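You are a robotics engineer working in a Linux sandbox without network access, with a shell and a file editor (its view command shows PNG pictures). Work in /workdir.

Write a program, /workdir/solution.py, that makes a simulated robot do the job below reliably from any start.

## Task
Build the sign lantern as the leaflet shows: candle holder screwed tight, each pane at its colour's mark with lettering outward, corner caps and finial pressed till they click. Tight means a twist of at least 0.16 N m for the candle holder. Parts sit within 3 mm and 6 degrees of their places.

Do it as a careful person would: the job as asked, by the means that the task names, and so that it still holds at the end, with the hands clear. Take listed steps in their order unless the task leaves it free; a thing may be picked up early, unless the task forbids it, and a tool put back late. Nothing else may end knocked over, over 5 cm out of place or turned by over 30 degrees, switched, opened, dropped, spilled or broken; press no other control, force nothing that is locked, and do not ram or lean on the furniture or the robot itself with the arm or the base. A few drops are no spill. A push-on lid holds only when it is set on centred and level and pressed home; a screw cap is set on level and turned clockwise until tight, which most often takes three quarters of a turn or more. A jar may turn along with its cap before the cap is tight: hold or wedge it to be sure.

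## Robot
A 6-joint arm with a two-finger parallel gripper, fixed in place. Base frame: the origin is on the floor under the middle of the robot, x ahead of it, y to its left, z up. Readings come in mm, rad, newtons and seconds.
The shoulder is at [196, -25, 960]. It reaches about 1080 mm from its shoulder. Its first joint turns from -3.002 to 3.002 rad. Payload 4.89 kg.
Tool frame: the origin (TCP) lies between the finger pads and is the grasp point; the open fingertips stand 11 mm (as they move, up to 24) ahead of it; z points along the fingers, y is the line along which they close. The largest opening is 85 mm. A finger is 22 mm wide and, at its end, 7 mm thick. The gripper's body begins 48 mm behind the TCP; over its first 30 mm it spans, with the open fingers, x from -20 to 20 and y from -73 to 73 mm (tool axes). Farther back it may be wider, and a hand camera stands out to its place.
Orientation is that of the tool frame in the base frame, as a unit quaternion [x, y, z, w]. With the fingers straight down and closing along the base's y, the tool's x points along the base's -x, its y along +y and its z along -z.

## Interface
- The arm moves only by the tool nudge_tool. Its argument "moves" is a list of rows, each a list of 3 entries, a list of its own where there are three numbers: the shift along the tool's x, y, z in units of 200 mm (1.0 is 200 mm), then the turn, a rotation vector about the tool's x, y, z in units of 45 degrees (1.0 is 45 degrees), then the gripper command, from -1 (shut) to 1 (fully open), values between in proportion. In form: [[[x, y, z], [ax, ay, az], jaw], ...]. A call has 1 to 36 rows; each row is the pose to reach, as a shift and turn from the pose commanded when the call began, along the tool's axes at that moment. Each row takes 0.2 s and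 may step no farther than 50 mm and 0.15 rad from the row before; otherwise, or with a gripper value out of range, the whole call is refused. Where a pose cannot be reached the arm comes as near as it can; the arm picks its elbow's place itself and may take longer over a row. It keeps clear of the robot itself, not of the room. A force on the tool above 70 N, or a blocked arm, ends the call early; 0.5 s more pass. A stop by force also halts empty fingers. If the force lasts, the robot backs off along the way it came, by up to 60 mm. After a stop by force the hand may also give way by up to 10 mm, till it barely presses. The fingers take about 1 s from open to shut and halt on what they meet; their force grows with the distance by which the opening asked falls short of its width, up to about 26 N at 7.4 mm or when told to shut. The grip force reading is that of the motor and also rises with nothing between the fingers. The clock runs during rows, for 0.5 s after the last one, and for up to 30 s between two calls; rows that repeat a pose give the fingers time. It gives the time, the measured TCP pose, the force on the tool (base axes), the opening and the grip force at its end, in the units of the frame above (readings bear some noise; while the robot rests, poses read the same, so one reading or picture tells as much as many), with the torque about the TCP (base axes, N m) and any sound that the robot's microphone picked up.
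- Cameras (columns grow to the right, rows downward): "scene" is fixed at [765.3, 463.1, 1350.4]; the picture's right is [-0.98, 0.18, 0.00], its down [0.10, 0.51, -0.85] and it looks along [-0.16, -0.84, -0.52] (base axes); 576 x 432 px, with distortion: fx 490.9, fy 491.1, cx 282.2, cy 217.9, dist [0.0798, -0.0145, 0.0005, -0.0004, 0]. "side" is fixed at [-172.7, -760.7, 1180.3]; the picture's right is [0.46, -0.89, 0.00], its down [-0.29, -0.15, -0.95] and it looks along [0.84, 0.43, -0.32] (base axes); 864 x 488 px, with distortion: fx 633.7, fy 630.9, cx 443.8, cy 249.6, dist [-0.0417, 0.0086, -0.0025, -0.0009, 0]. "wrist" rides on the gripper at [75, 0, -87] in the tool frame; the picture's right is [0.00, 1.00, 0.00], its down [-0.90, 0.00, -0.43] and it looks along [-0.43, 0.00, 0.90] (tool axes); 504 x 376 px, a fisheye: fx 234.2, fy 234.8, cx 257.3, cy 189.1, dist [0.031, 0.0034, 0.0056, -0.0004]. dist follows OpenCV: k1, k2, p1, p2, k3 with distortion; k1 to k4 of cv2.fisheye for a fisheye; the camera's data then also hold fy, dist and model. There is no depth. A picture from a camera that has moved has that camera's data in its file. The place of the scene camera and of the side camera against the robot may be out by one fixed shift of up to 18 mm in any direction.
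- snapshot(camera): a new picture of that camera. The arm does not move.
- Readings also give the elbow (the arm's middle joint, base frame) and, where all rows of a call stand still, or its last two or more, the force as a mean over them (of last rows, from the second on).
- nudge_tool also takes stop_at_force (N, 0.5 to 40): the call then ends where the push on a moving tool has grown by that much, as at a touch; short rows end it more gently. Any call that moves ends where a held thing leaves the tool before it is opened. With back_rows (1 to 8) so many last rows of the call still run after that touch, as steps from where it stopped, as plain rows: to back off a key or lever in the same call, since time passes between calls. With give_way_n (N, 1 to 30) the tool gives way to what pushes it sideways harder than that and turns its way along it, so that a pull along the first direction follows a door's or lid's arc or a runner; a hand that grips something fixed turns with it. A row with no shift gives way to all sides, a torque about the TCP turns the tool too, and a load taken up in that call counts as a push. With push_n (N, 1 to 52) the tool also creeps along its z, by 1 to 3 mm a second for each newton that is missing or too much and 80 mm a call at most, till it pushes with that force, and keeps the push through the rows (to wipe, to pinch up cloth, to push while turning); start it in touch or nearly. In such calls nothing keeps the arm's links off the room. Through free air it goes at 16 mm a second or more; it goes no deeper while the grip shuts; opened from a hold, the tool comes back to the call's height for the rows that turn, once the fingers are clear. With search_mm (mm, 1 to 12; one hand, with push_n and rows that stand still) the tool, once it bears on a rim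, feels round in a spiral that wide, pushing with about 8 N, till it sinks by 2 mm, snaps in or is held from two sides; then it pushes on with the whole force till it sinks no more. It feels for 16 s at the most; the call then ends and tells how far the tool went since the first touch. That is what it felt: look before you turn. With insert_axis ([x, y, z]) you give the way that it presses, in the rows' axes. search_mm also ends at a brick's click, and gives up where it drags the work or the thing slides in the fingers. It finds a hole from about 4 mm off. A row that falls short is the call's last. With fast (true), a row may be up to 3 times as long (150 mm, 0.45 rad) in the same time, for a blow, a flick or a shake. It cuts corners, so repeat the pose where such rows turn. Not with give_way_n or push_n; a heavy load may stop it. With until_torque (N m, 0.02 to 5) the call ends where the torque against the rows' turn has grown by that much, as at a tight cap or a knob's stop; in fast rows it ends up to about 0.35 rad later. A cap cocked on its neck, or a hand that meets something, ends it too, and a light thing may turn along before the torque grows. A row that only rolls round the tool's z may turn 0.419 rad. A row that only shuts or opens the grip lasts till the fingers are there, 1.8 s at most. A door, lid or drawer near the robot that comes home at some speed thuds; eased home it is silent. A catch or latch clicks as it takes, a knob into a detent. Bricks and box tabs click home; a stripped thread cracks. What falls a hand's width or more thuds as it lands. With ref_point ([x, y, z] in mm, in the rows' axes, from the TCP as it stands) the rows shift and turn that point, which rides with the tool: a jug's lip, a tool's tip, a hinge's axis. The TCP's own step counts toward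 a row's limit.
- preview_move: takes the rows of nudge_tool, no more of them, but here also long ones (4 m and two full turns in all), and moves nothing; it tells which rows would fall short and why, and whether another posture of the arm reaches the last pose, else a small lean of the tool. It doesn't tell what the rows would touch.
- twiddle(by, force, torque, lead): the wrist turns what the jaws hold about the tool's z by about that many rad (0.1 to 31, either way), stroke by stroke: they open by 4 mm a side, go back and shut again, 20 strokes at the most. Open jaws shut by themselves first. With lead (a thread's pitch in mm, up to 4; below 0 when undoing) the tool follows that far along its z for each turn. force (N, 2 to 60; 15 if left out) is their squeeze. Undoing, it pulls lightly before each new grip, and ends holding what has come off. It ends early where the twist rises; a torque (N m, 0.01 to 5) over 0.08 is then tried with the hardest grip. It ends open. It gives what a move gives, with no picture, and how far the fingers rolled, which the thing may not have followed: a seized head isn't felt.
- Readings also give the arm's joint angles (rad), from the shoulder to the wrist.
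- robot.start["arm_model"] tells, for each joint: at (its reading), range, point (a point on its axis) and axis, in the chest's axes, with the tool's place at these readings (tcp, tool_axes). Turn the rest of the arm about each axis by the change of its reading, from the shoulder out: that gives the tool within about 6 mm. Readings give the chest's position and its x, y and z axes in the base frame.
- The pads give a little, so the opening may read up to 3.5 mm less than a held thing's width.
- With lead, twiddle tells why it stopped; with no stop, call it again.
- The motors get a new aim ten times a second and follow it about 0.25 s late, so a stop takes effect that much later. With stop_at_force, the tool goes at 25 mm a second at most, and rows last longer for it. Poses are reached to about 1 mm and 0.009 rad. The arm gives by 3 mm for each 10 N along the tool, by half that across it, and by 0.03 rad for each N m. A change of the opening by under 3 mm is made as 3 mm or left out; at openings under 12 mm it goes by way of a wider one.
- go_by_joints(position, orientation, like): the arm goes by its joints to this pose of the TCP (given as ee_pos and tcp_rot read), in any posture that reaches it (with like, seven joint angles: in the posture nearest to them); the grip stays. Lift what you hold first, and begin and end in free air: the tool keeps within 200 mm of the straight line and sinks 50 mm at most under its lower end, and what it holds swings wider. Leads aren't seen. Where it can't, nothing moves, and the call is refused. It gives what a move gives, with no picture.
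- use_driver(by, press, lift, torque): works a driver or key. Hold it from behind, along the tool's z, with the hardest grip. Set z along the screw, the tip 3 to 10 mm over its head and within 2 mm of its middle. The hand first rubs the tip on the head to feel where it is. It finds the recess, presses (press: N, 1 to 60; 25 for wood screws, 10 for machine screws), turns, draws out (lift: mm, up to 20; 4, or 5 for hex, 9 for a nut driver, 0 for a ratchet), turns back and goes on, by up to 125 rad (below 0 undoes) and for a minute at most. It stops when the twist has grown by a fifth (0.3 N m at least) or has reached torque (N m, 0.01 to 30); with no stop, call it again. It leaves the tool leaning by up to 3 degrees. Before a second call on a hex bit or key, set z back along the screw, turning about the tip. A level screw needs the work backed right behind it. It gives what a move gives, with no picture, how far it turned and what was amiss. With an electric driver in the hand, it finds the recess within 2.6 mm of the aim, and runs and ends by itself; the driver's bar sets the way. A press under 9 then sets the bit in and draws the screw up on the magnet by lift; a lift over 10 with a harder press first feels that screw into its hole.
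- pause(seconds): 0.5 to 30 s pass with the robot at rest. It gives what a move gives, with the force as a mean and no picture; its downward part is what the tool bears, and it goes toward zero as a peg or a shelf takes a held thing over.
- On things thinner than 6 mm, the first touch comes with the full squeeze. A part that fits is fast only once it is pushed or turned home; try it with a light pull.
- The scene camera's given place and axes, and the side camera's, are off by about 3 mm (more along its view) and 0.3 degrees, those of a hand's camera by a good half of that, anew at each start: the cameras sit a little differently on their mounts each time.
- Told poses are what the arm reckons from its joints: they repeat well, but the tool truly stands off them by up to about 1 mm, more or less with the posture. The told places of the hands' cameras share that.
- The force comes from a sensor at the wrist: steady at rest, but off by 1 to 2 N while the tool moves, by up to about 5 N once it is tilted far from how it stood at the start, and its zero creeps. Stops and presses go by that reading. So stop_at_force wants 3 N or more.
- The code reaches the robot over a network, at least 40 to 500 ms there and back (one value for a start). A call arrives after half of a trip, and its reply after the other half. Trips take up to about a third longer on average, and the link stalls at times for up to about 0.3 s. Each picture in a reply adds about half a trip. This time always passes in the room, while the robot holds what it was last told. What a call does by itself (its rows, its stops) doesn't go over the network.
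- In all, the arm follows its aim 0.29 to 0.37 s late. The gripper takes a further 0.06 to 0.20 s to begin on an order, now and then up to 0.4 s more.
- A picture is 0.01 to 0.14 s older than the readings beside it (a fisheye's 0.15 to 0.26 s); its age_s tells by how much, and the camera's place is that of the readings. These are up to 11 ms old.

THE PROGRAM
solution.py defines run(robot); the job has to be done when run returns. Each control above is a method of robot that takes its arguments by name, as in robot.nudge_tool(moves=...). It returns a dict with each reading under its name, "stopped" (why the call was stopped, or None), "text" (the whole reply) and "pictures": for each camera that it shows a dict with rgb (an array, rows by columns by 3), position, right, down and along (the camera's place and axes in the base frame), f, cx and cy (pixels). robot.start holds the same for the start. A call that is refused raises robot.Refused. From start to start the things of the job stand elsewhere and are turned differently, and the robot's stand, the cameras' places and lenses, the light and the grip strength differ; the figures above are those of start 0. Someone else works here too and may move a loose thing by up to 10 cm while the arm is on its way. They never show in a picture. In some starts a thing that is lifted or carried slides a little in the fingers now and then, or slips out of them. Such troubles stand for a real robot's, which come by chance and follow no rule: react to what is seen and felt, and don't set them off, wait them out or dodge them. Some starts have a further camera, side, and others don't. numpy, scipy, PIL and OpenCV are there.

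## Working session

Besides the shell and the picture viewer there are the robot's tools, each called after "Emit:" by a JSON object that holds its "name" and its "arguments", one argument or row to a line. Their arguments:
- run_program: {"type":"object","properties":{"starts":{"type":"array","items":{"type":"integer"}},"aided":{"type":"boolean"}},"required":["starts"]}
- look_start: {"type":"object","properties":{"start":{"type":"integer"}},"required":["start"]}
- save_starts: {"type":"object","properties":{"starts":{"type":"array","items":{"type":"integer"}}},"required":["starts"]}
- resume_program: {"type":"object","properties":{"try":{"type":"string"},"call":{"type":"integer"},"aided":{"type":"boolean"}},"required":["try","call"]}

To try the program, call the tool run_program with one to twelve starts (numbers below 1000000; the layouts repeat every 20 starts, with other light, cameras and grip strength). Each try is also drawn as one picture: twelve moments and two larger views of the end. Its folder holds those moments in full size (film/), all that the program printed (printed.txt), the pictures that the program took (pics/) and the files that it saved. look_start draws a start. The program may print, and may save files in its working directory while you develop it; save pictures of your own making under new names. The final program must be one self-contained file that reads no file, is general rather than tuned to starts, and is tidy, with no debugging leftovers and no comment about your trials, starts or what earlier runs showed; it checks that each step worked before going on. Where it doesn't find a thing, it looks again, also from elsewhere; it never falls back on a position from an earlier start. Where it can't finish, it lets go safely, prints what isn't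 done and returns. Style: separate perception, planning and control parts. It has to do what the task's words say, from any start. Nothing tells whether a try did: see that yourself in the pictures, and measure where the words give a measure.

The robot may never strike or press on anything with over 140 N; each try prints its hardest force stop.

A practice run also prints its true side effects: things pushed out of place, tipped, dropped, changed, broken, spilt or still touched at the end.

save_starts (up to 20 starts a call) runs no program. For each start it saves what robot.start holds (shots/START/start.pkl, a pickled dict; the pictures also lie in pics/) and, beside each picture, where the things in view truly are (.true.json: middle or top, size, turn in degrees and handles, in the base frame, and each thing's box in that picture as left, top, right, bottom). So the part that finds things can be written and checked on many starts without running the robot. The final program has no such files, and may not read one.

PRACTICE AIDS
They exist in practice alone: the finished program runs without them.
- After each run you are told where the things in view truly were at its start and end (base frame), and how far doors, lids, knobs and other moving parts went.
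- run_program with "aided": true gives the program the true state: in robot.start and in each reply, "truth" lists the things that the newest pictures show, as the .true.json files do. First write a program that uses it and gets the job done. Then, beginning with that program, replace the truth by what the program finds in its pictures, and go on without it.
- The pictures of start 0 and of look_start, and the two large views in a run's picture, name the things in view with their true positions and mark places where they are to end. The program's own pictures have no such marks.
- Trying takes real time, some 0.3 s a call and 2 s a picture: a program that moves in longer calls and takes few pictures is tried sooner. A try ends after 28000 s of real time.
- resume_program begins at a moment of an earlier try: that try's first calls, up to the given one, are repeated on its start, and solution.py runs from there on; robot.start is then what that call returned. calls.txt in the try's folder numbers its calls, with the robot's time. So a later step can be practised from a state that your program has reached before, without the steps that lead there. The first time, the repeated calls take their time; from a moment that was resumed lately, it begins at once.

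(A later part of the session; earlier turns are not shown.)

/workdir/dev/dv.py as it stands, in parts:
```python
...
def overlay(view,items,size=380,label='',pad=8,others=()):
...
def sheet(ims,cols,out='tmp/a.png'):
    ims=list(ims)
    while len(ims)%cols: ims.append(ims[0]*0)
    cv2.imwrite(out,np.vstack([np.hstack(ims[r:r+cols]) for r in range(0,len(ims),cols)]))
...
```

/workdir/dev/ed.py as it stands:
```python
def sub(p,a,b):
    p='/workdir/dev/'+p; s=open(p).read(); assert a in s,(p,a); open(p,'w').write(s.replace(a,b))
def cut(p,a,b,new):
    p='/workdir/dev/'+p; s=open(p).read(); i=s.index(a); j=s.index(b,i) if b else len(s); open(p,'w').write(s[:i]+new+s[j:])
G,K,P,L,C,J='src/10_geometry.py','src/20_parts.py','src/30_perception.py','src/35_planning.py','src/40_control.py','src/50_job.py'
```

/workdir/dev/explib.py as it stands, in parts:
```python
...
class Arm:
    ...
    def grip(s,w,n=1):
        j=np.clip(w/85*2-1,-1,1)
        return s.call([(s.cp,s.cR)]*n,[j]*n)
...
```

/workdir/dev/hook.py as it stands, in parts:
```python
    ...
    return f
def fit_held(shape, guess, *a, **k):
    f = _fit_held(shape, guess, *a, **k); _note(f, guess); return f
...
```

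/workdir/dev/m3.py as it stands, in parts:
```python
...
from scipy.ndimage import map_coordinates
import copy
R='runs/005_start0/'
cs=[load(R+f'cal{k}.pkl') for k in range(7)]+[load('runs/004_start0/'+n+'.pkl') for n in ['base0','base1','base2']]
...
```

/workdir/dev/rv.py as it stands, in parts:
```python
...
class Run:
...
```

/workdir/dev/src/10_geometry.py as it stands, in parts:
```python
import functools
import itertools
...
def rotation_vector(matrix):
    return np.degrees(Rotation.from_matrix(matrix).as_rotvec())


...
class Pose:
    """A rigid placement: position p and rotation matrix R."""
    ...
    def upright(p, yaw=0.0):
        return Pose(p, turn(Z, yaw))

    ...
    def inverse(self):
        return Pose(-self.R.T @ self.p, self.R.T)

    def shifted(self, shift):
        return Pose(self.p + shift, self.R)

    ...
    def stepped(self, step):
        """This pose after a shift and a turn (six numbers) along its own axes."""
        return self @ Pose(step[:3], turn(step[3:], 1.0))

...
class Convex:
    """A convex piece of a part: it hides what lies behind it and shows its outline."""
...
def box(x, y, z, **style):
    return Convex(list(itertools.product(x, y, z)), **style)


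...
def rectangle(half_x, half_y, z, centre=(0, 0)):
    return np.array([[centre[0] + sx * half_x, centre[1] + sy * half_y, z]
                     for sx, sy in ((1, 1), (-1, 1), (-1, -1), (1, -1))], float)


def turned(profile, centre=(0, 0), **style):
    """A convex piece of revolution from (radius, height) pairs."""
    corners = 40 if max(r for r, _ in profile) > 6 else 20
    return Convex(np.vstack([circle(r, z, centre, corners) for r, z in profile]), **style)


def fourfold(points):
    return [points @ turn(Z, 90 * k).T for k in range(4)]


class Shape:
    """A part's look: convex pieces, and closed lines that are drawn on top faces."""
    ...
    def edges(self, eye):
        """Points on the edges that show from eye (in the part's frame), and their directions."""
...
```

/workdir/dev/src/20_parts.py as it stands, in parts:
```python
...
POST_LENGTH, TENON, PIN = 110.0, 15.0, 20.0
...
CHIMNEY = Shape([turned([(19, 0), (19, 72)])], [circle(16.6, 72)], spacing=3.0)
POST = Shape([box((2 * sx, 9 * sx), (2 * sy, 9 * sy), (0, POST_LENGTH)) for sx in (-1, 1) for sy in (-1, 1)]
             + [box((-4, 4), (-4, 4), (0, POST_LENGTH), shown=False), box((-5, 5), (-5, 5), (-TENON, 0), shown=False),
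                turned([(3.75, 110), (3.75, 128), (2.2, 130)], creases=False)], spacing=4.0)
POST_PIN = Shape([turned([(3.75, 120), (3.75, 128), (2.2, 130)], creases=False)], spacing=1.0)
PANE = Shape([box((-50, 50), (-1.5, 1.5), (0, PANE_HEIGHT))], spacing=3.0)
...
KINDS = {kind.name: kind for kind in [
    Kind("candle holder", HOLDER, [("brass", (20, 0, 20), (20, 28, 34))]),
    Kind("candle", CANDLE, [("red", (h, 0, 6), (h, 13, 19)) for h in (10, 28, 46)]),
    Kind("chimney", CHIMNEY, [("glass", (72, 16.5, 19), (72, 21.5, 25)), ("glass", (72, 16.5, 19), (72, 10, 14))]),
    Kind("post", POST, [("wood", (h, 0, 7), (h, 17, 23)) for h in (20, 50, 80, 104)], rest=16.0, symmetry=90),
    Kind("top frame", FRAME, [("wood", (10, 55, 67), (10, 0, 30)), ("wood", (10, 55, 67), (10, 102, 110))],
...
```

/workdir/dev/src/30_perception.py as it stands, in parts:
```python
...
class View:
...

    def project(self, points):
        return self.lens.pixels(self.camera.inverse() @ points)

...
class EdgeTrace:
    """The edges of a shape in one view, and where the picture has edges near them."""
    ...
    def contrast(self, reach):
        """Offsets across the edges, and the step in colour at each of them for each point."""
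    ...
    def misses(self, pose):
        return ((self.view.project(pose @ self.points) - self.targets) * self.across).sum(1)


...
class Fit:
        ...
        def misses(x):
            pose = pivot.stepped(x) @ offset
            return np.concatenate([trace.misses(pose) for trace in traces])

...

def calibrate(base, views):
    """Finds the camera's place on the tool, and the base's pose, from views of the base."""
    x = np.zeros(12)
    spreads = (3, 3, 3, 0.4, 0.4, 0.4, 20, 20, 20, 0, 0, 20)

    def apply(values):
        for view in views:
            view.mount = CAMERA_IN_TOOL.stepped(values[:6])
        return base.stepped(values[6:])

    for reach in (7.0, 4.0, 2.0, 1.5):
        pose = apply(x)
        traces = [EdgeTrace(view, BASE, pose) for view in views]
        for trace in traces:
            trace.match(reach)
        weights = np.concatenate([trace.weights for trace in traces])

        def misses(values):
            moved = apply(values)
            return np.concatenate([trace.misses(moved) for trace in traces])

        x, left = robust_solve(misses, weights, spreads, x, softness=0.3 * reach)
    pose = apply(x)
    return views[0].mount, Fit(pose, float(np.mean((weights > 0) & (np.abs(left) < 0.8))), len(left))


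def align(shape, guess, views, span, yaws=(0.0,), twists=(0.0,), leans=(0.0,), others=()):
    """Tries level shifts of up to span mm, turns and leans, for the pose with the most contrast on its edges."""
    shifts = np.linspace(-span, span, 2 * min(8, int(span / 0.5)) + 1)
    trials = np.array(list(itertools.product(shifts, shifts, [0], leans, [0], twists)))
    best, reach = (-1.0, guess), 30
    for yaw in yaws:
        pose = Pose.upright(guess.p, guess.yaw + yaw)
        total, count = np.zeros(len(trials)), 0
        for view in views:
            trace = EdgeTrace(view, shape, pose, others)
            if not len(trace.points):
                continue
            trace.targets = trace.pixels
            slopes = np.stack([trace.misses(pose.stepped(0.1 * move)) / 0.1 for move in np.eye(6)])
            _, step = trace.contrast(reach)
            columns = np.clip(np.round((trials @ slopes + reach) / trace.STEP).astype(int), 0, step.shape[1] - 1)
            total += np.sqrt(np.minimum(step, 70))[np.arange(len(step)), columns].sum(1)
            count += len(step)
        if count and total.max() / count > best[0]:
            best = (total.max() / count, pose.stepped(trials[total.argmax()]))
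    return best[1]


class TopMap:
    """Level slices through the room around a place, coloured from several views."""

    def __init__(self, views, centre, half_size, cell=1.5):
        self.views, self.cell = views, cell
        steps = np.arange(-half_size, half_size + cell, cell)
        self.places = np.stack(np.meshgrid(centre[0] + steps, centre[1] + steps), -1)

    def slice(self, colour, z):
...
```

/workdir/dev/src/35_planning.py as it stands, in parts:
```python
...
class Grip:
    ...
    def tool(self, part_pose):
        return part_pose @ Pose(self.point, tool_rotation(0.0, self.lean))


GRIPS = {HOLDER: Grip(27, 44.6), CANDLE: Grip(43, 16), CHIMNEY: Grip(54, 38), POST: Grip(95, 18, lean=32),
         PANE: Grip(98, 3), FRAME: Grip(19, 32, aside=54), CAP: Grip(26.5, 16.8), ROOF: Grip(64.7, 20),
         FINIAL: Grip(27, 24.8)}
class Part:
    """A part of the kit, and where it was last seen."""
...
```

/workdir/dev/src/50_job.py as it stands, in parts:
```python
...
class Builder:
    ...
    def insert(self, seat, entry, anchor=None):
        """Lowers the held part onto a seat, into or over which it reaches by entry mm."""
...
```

View /workdir/tmp/a.png

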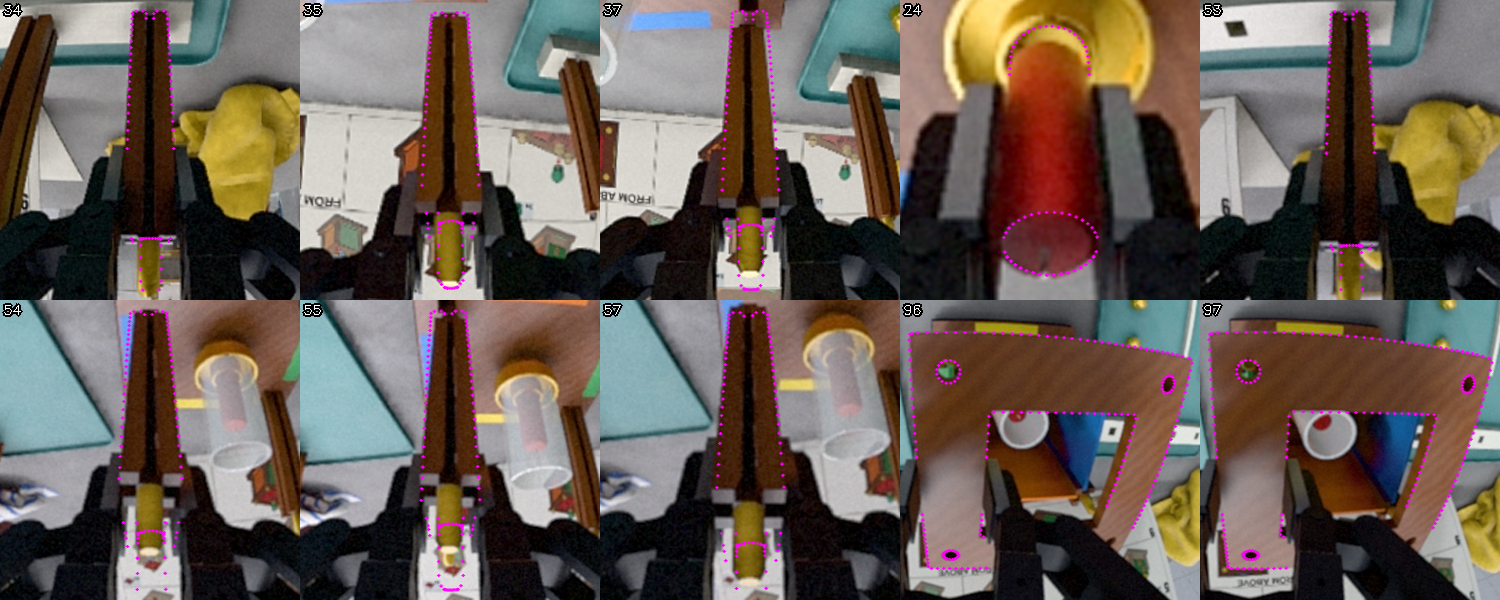

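```bash
cd /workdir; cat > dev/h2.py <<'E'
import sys; sys.path.insert(0,'/workdir/dev')
from rv import *
r=Run('015_start20'); v=r[35]; hold=GRIPS[POST].tool(Pose()).inverse()
pts=np.array([[9,0,0],[9,0,110],[-9,0,110],[0,0,130.],[5,0,-15]])
for name,ax in (('own',hold.R@-Z),('tool',Z)):
    for s in (0,10,15,20,25,30): print(name,s,v.project(v.tool@hold.shifted(ax*s)@pts)[:,1].round(1))
ims=[]
for d,k in (('015_start20',35),('015_start24',54)):
  v=Run(d)[k]
  for ax,s in ((hold.R@-Z,20),(hold.R@-Z,24),(Z,20)): ims.append(overlay(v,[(POST,v.tool@hold.shifted(ax*s))],500,str(s)))
sheet(ims,3)
E
python dev/h2.py
```

```text
own 0 [109.1 279.  285.4 325.5 100.9]
own 10 [100.5 256.9 266.3 303.7  93.3]
own 15 [ 96.5 246.3 257.  293.   89.8]
own 20 [ 92.7 236.  248.  282.5  86.4]
own 25 [ 89.  226.  239.2 272.1  83.1]
own 30 [ 85.5 216.5 230.6 262.   80. ]
tool 0 [109.1 279.  285.4 325.5 100.9]
tool 10 [107.6 263.1 271.3 307.7  99.9]
tool 15 [106.9 255.9 264.9 299.5  99.5]
tool 20 [106.3 249.2 258.7 291.8  99.1]
tool 25 [105.6 242.9 253.  284.4  98.7]
tool 30 [105.1 237.  247.5 277.4  98.3]
```

View /workdir/tmp/a.png

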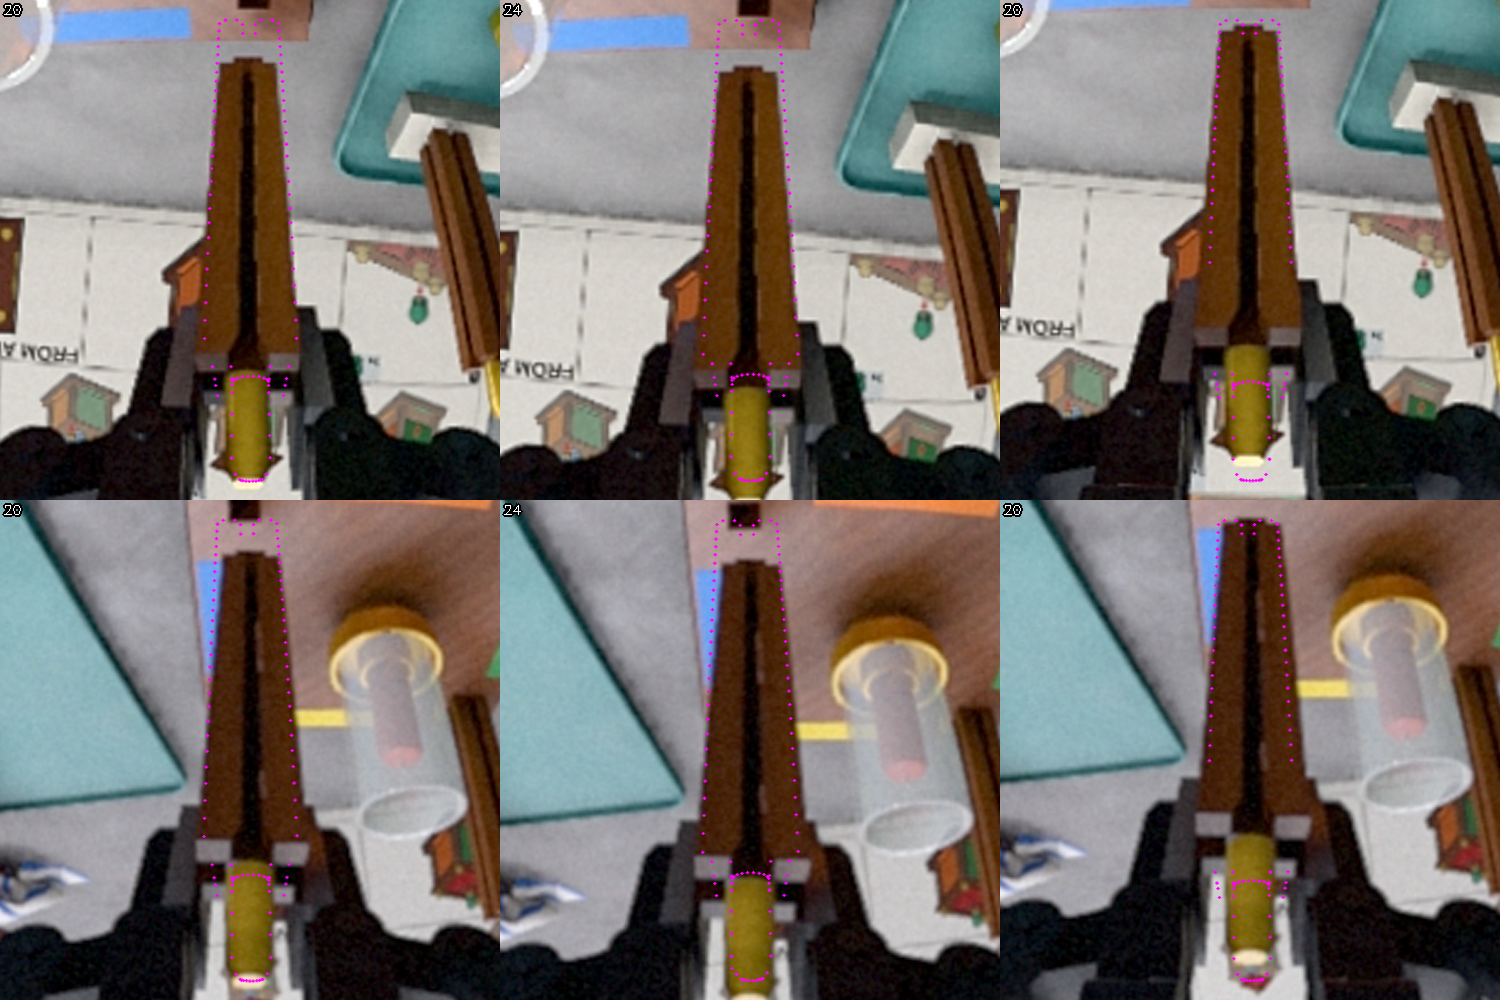

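```bash
cd /workdir
cat > tmp/e.py <<'E'
import sys; sys.path.insert(0,'dev')
from ed import *
cut(K,'POST = Shape(','POST_PIN','''POST_QUARTER = np.vstack([rectangle(3.5, 3.5, 0, (5.5, 5.5)), rectangle(3.5, 3.5, 105, (5.5, 5.5)),
                          rectangle(2.5, 2.5, POST_LENGTH, (6.5, 6.5))])
POST = Shape([Convex(quarter) for quarter in fourfold(POST_QUARTER)]
             + [box((-4, 4), (-4, 4), (0, POST_LENGTH), shown=False), box((-5, 5), (-5, 5), (-TENON, 0), shown=False),
                turned([(3.75, 110), (3.75, 128), (2.2, 130)], creases=False)], spacing=4.0)
''')
cut(P,'def fit_held(','def calibrate(','')
cut(P,'def align(','class TopMap','''def edge_merits(shape, pose, pivot, trials, views, others=(), level_share=None):
    """For each trial step of the pivot, how much contrast lies on the shape's edges.

    level_share is the part of the merit that goes to the edges that lie level in the pictures.
    """
    reach, offset = 30, pivot.inverse() @ pose
    merits, level = [np.zeros((0, len(trials)))], [np.zeros(0)]
    for view in views:
        trace = EdgeTrace(view, shape, pose, others)
        if len(trace.points):
            trace.targets = trace.pixels
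            slopes = np.stack([trace.misses(pivot.stepped(0.1 * move) @ offset) / 0.1 for move in np.eye(6)], 1)
            _, step = trace.contrast(reach)
            columns = np.clip(np.round((slopes @ trials.T + reach) / trace.STEP).astype(int), 0, step.shape[1] - 1)
            merits.append(np.take_along_axis(np.sqrt(np.minimum(step, 70)), columns, 1))
            level.append(trace.along[:, 0] ** 4)
    level = np.concatenate(level)
    weights = np.ones(len(level))
    if level_share:
        weights = level_share * level / (level.sum() + 1e-6) + (1 - level_share) * weights / max(len(level), 1)
    return weights @ np.vstack(merits) / (weights.sum() + 1e-6)


def align(shape, guess, views, span, yaws=(0.0,), twists=(0.0,), leans=(0.0,), others=()):
    """Tries level shifts of up to span mm, turns and leans, for the pose with the most contrast on its edges."""
    shifts = np.linspace(-span, span, 2 * min(8, int(span / 0.5)) + 1)
    trials = np.array(list(itertools.product(shifts, shifts, [0], leans, [0], twists)))
    found = []
    for yaw in yaws:
        pose = Pose.upright(guess.p, guess.yaw + yaw)
        merits = edge_merits(shape, pose, pose, trials, views, others)
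        found.append((merits.max(), pose.stepped(trials[merits.argmax()])))
    return max(found, key=lambda item: item[0])[1]


def fit_held(shape, hold, views, farthest, swing):
    """Where a part sits in the fingers, in the tool frame; it may have slid down, and swung between the pads."""
    views = [view.riding() for view in views]
    pads = Pose([0, 0, 10], hold.R)

    def best(pose, asides, slides, swings):
        trials = np.array(list(itertools.product(asides, [0], slides, [0], swings, [0])))
        merits = edge_merits(shape, pose, pads, trials, views, level_share=0.6)
        merits -= 0.02 * np.abs(trials[:, 0]) + 0.02 * np.abs(trials[:, 4])
        return merits.max(), pads.stepped(trials[merits.argmax()]) @ pads.inverse() @ pose

    fine = np.linspace(-1, 1, 9)
    staying = best(hold, 0.5 * fine, 1.5 * fine, 0.5 * fine)
    swings = np.arange(-swing, swing + 0.1, 0.5)
    found = [best(hold.stepped([0, 0, -slide, 0, 0, 0]), swing / 4 * fine, 1.5 * fine, swings)
             for slide in np.arange(-6, farthest, 3.0)]
    moved = best(max(found, key=lambda item: item[0])[1], 0.5 * fine, fine, 0.8 * fine)
    return staying, moved


''')
sub(P,'''    def project(self, points):''','''    def riding(self):
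        """The same picture, with places counted in the tool frame."""
        view = copy.copy(self)
        view.tool = Pose()
        return view

    def project(self, points):''')
sub(G,'import functools','import copy\nimport functools')
E
python tmp/e.py; cat > dev/h3.py <<'E'
import sys; sys.path.insert(0,'/workdir/dev')
from rv import *
ims=[]
for d in sys.argv[1:]:
    r=Run(d); print(d); ks=[k for k,m in enumerate(r.meta) if m['who'].endswith('measure')]
    for k in ks:
        if 'try_to_take' not in r.meta[k-1]['who'] or k+1 not in ks: continue
        g=r[k-2]; shape,pose,_=g.fits[-1]; grip=GRIPS[shape]; part=Part([x for x in KINDS.values() if x.shape is shape][0],pose)
        hold=r[k-1].tool.inverse()@part.upright
        if shape is PANE: hold=Pose(hold.p,grip.tool(Pose()).R.T)
        hold.p[1]=grip.tool(Pose()).inverse().p[1]
        t=time.time(); a,b=fit_held(shape,hold,[r[k],r[k+1]],33,12 if shape is POST else 4)
        def s(x): e=hold.inverse()@x[1]; return f'{x[0]:.2f} foot {e.p[[0,2]].round(1)} sw {rotation_vector(e.R)[1]:.1f}'
        print(f'  {k:3d} {part.kind.name[-6:]:7s} stay {s(a):38s} moved {s(b):38s}', '<<<' if b[0]>a[0]+.15 else '')
        if b[0]>a[0]+.15: v=r[k]; ims.append(overlay(v,[(shape,v.tool@b[1])],380,f'{d[-2:]} {k}'))
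sheet(ims,4)
E
python dev/h3.py 015_start20 015_start24 015_start22 015_start26
```

```text
015_start20
   16 holder  stay 6.94 foot [-0.4 -1.1] sw 0.4           moved 6.99 foot [-1.3 -2. ] sw 1.2           
   23 candle  stay 6.66 foot [-0.5 -1.1] sw 0.5           moved 6.64 foot [-0.9 -1.6] sw 0.5           
   29 himney  stay 6.05 foot [0.1 0.4] sw 0.3             moved 6.05 foot [0.2 0.5] sw 0.2             
   35 post    stay 5.78 foot [0.2 0.7] sw 0.1             moved 6.92 foot [-16.  -18.4] sw 9.0         <<<
   45 post    stay 7.11 foot [0.7 0.4] sw -0.4            moved 7.18 foot [ 0.8 -0.6] sw -2.2          
   51 post    stay 7.67 foot [1.3 0.4] sw -0.5            moved 7.71 foot [1.5 0.4] sw -0.5            
   57 post    stay 7.62 foot [ 0.5 -0.3] sw -0.5          moved 7.58 foot [ 0.7 -0. ] sw 0.3           
   64 w pane  stay 6.54 foot [ 0.3 -1.5] sw -0.1          moved 6.60 foot [ 1.3 -1.1] sw -0.5          
015_start24
   16 holder  stay 6.80 foot [-0.  -1.5] sw 0.1           moved 6.86 foot [-0.7 -2.3] sw 0.7           
   23 candle  stay 6.36 foot [-0.4 -1.5] sw 0.5           moved 6.31 foot [-1.1 -2. ] sw 0.6           
   29 himney  stay 5.22 foot [0.4 0.7] sw 0.1             moved 5.21 foot [-0.1 -1. ] sw -0.5          
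   35 post    stay 7.02 foot [0.6 0. ] sw -0.1            moved 7.06 foot [ 0.8 -0.3] sw -1.0          
   42 post    stay 6.85 foot [0.4 0. ] sw -0.5            moved 6.81 foot [ 1.5 -0.5] sw -2.5          
   48 post    stay 7.06 foot [0.7 0. ] sw -0.4            moved 7.16 foot [ 0.6 -0.5] sw -2.0          
   54 post    stay 5.82 foot [1.1 0.1] sw -0.5            moved 6.17 foot [ -0.7 -20.9] sw 2.2         <<<
015_start22
   16 holder  stay 7.01 foot [ 0.2 -0.4] sw 0.5           moved 7.07 foot [-0.7 -1. ] sw 1.4           
   23 candle  stay 6.61 foot [-0.4 -1.5] sw -0.0          moved 6.65 foot [ 3.5 -1.5] sw -4.8          
   33 himney  stay 6.29 foot [0.5 0.4] sw 0.0             moved 6.29 foot [0.5 0.4] sw 0.0             
   39 post    stay 7.32 foot [0.4 0. ] sw -0.3            moved 7.32 foot [0.4 0. ] sw -0.2            
   45 post    stay 7.25 foot [0.7 0. ] sw -0.4            moved 7.24 foot [1.5 0.4] sw -0.0            
   52 post    stay 7.35 foot [-0.2 -0.4] sw -0.1          moved 7.42 foot [ 0.5 -0.6] sw -0.6          
   58 post    stay 7.32 foot [ 0.3 -1.1] sw 0.1           moved 7.39 foot [ 0.9 -1.4] sw -0.8          
   65 w pane  stay 7.16 foot [ 1.1 -0.7] sw -0.4          moved 7.16 foot [ 0.3 -0.1] sw 0.1           
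   73 w pane  stay 5.05 foot [0.3 0.8] sw -0.5            moved 6.19 foot [ 0.5 -5.5] sw 0.0           <<<
   81 w pane  stay 6.63 foot [ 0.  -1.5] sw 0.0           moved 6.51 foot [-0.2 -0.5] sw 0.2           
   89 w pane  stay 6.35 foot [0.4 0. ] sw -0.3            moved 5.68 foot [ 6.  -2.4] sw -3.2          
   96  frame  stay 4.96 foot [-0.1 -0.4] sw 0.5           moved 7.13 foot [-0.4 -6. ] sw -0.3          <<<
  102 er cap  stay 7.00 foot [0.6 0.7] sw -0.2            moved 7.02 foot [1.  1.4] sw -0.5            
  108 er cap  stay 7.11 foot [0.2 0.7] sw -0.1            moved 7.15 foot [0.5 1.2] sw -0.0            
  114 er cap  stay 5.94 foot [0.1 1.5] sw -0.0            moved 6.00 foot [0.1 1.5] sw -0.5            
  120 er cap  stay 6.42 foot [-0.2 -0.4] sw -0.2          moved 6.43 foot [0.5 0.7] sw 0.4             
  126 roof    stay 7.43 foot [0.5 1.1] sw -0.1            moved 7.43 foot [0.6 1.4] sw -0.0            
  132 finial  stay 6.53 foot [-0.4  0.4] sw 0.1           moved 6.62 foot [-0.9 -0.3] sw -0.2          
015_start26
   16 holder  stay 7.45 foot [ 0.1 -0.4] sw 0.5           moved 7.52 foot [-0.4 -0.6] sw 1.2           
   22 candle  stay 6.79 foot [-0.1 -1.1] sw -0.5          moved 6.94 foot [ 2.  -1.9] sw -4.2          <<<
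   33 himney  stay 6.53 foot [0.2 0.4] sw 0.1             moved 6.52 foot [-0.   0.4] sw 0.2           
   39 post    stay 7.89 foot [ 0.3 -0.3] sw -0.5          moved 7.80 foot [ 0.2 -0.1] sw 0.1           
   45 post    stay 7.60 foot [0.7 0. ] sw -0.4            moved 7.60 foot [ 0.6 -0.6] sw -1.0          
   51 post    stay 7.79 foot [ 0.3 -0.3] sw -0.5          moved 7.78 foot [ 0.  -0.3] sw -0.5          
   57 post    stay 7.60 foot [ 0.1 -0.4] sw -0.3          moved 7.62 foot [ 0.4 -0.3] sw -0.5          
   64 w pane  stay 6.29 foot [ 1.3 -1.5] sw -0.5          moved 6.49 foot [ 1.8 -0.4] sw -0.5          <<<
   72 w pane  stay 7.39 foot [-0.3 -1.5] sw 0.3           moved 7.38 foot [-0.5 -1.7] sw 0.3           
   80 w pane  stay 4.32 foot [ 1.1 -0.4] sw -0.5          moved 6.16 foot [  4.6 -23.2] sw -2.0        <<<
```

View /workdir/tmp/a.png

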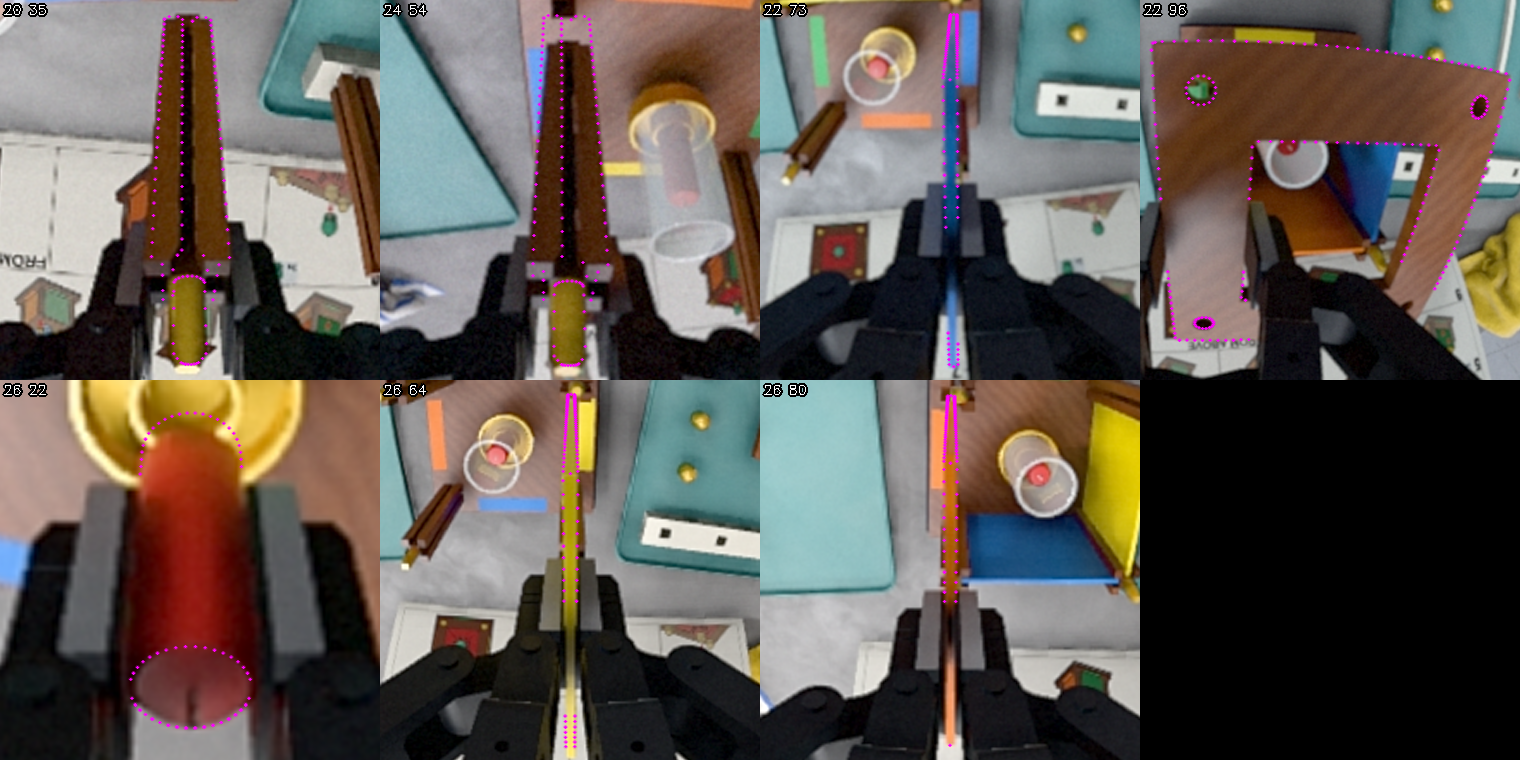

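```bash
cd /workdir; cat > dev/h4.py <<'E'
import sys; sys.path.insert(0,'/workdir/dev')
from rv import *
ims=[]
for d,ks in (('015_start23',None),('015_start25',None)):
    r=Run(d)
    for k,m in enumerate(r.meta):
        if m['who'].endswith('try_to_take') and m['fits'] and m['fits'][-1][0] in ('CANDLE','HOLDER'):
            shape,pose,_=r[k].fits[-1]; hold=r[k+1].tool.inverse()@pose; hold.p[1]=0
            ims+= [overlay(r[k],[(shape,pose)],380,str(k)),overlay(r[k+2],[(shape,r[k+2].tool@hold)],380,str(k+2))]
sheet(ims,4)
E
python dev/h4.py
```

```text
(no output)
```

View /workdir/tmp/a.png

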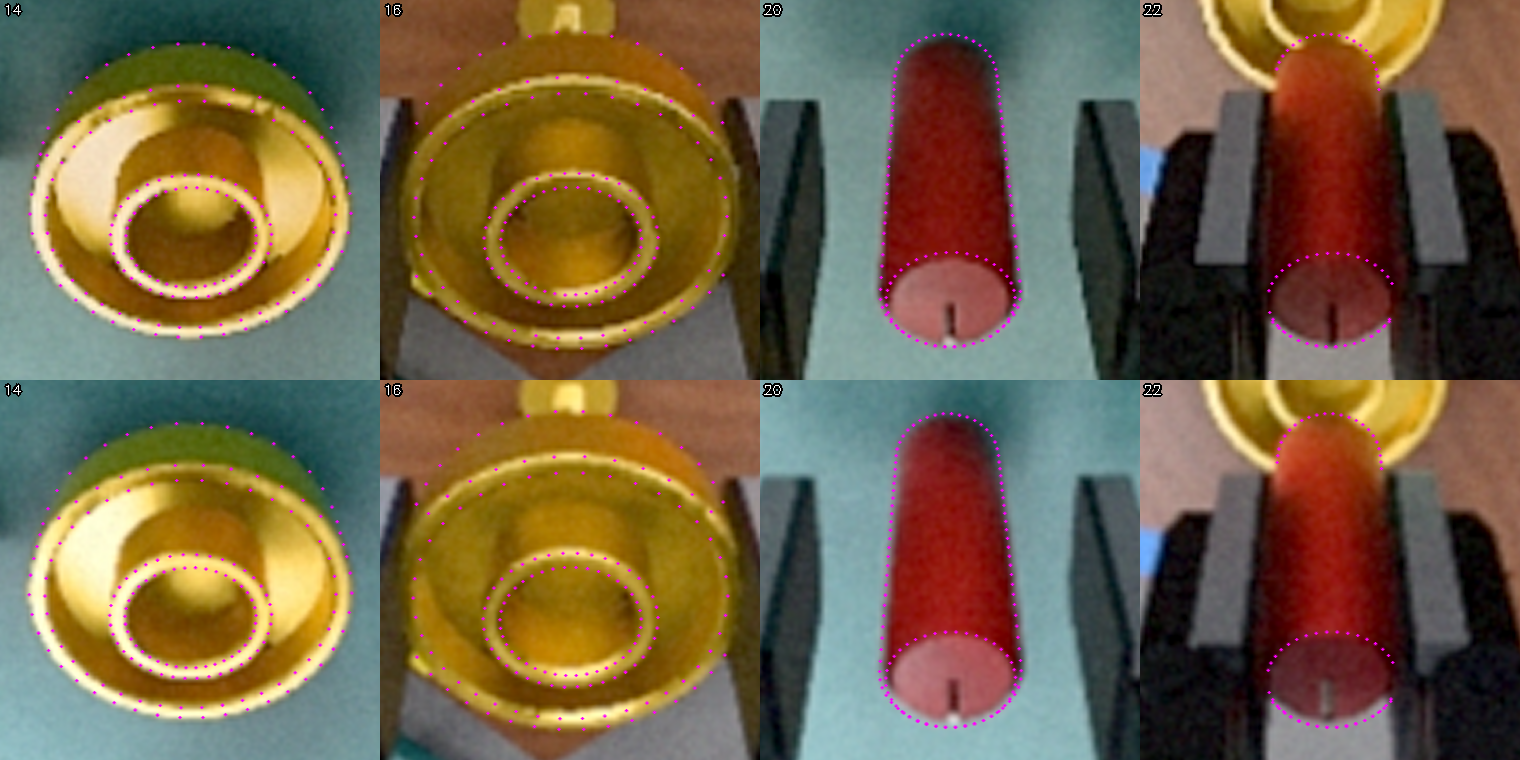

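```bash
cd /workdir; grep -h -A1 "LOOK.*let_go" runs/015*/log.txt | grep " fit " | sed -E 's/.*fit (\w+) .*sup ([0-9.]+)\/([0-9]+) d=\[(.*)\] r.*/\1 \2 \3 \4/' | tr -d , | python -c "
import sys,numpy as np,collections
D=collections.defaultdict(list)
for l in sys.stdin: a=l.split(); D[a[0]].append(list(map(float,a[1:])))
for k,v in D.items(): v=np.array(v); print(k,len(v),'sup',np.sort(v[:,0])[:4],'n',v[:,1].min(),'xy',np.sort(np.hypot(v[:,2],v[:,3]))[-3:].round(1),'z',v[:,4].mean().round(1),v[:,4].min(),v[:,4].max())
"; grep -h "try_to_take\|look_over" -A1 runs/015*/log.txt | grep " fit " | sed -E 's/.*fit (\w+) .*sup ([0-9.]+)\/.*/\1 \2/' | sort | awk '{if(c[$1]++<5) s[$1]=s[$1]" "$2} END{for(k in s) print k,s[k]}'; grep -h "heard" runs/015*/log.txt | sed -E "s/.*(feel|press|move) n=[0-9]+ (\{'[a-z_]+': [0-9.]+)?.*(search_mm)?.*heard/\1 \2 heard/" | cut -c1-60 | sort | uniq -c; grep -h "insert.feel" runs/015_start23/log.txt | head -1 | cut -c1-400; grep -B1 -A2 -h "search_mm" runs/015_start25/log.txt | cut -c1-500
```

```text
HOLDER 6 sup [0.47 0.86 0.87 0.89] n 180.0 xy [1.1 1.7 2.1] z -1.2 -1.66 -0.48
CANDLE 6 sup [0.7  0.72 0.8  0.81] n 98.0 xy [0.8 0.8 0.9] z -0.6 -2.41 0.24
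CHIMNEY 6 sup [0.82 0.89 0.89 0.9 ] n 118.0 xy [0.5 0.7 0.7] z -0.1 -0.42 0.1
POST 23 sup [0.22 0.78 0.81 0.81] n 118.0 xy [1.9 2.7 3.5] z -0.2 -1.66 0.85
PANE 14 sup [0.65 0.7  0.94 0.95] n 63.0 xy [0.7 0.8 1. ] z 0.8 -0.0 1.43
FRAME 3 sup [0.89 0.9  0.9 ] n 209.0 xy [0.4 0.7 1.1] z 0.2 -0.18 0.53
CAP 12 sup [0.53 0.58 0.6  0.69] n 34.0 xy [1.1 1.1 1.3] z -0.2 -1.41 2.54
ROOF 3 sup [0.92 0.92 0.94] n 192.0 xy [0.2 0.4 0.5] z -0.4 -1.09 0.61
FINIAL 3 sup [0.87 0.87 0.9 ] n 53.0 xy [0.  0.6 0.8] z 0.7 -0.25 1.44
ROOF  0.90 0.92 0.92 0.93 0.94
FRAME  0.67 0.87 0.96 0.96 0.99
CANDLE  0.65 0.68 0.68 0.68 0.69
HOLDER  0.78 0.82 0.83 0.83 0.85
CHIMNEY  0.04 0.07 0.81 0.82 0.83
POST  0.76 0.77 0.78 0.79 0.79
FINIAL  0.59 0.67 0.73 0.80 0.81
PANE  0.79 0.80 0.81 0.82 0.84
CAP  0.65 0.65 0.71 0.73 0.74
      9 press {'push_n': 14 heard: snap
      6 press {'push_n': 22 heard: snap
#38 insert.feel n=20 {'stop_at_force': 4.0} t=87.8 p=[606.8, -312.6, 791.5] r=-85.1/-0.2,-0.1 F=[-1.8, 0.8, -0.8] T=[0.11, -0.07, -0.01] w=44.5/38.0 stopped in row 16: force
#171 LOOK 48 fit_post.put_on.insert [ 564.1 -192.4  867.4]
#172 insert.press n=6 {'push_n': 12, 'insert_axis': [0.53, -0.0, 0.85], 'search_mm': 3} t=361.9 p=[565.6, -194.0, 852.6] r=138.9/23.8,-20.8 F=[1.7, -0.7, 0.7] T=[0.05, 0.22, -0.05] w=18.0/37.5 mean force: [0.3, -0.7, 7.13] | the tool went since the first touch: [1.6, -1.6, -15.0] | stopped in row 6: it sank and bears again, or is held from two sides; the commanded pose is now the measured one
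#173 let_go.work_fingers n=3  t=363.7 p=[565.6, -193.9, 852.6] r=138.9/23.8,-20.8 F=[1.2, -0.6, 0.4] T=[0.07, 0.2, -0.03] w=32.0/0.2 mean force: [1.16, -0.55, 0.67]
#174 let_go.move n=6  t=365.6 p=[543.2, -174.9, 898.7] r=138.9/23.9,-20.8 F=[1.4, -0.9, -0.1] T=[0.11, 0.2, -0.05] w=32.0/0.1 
```

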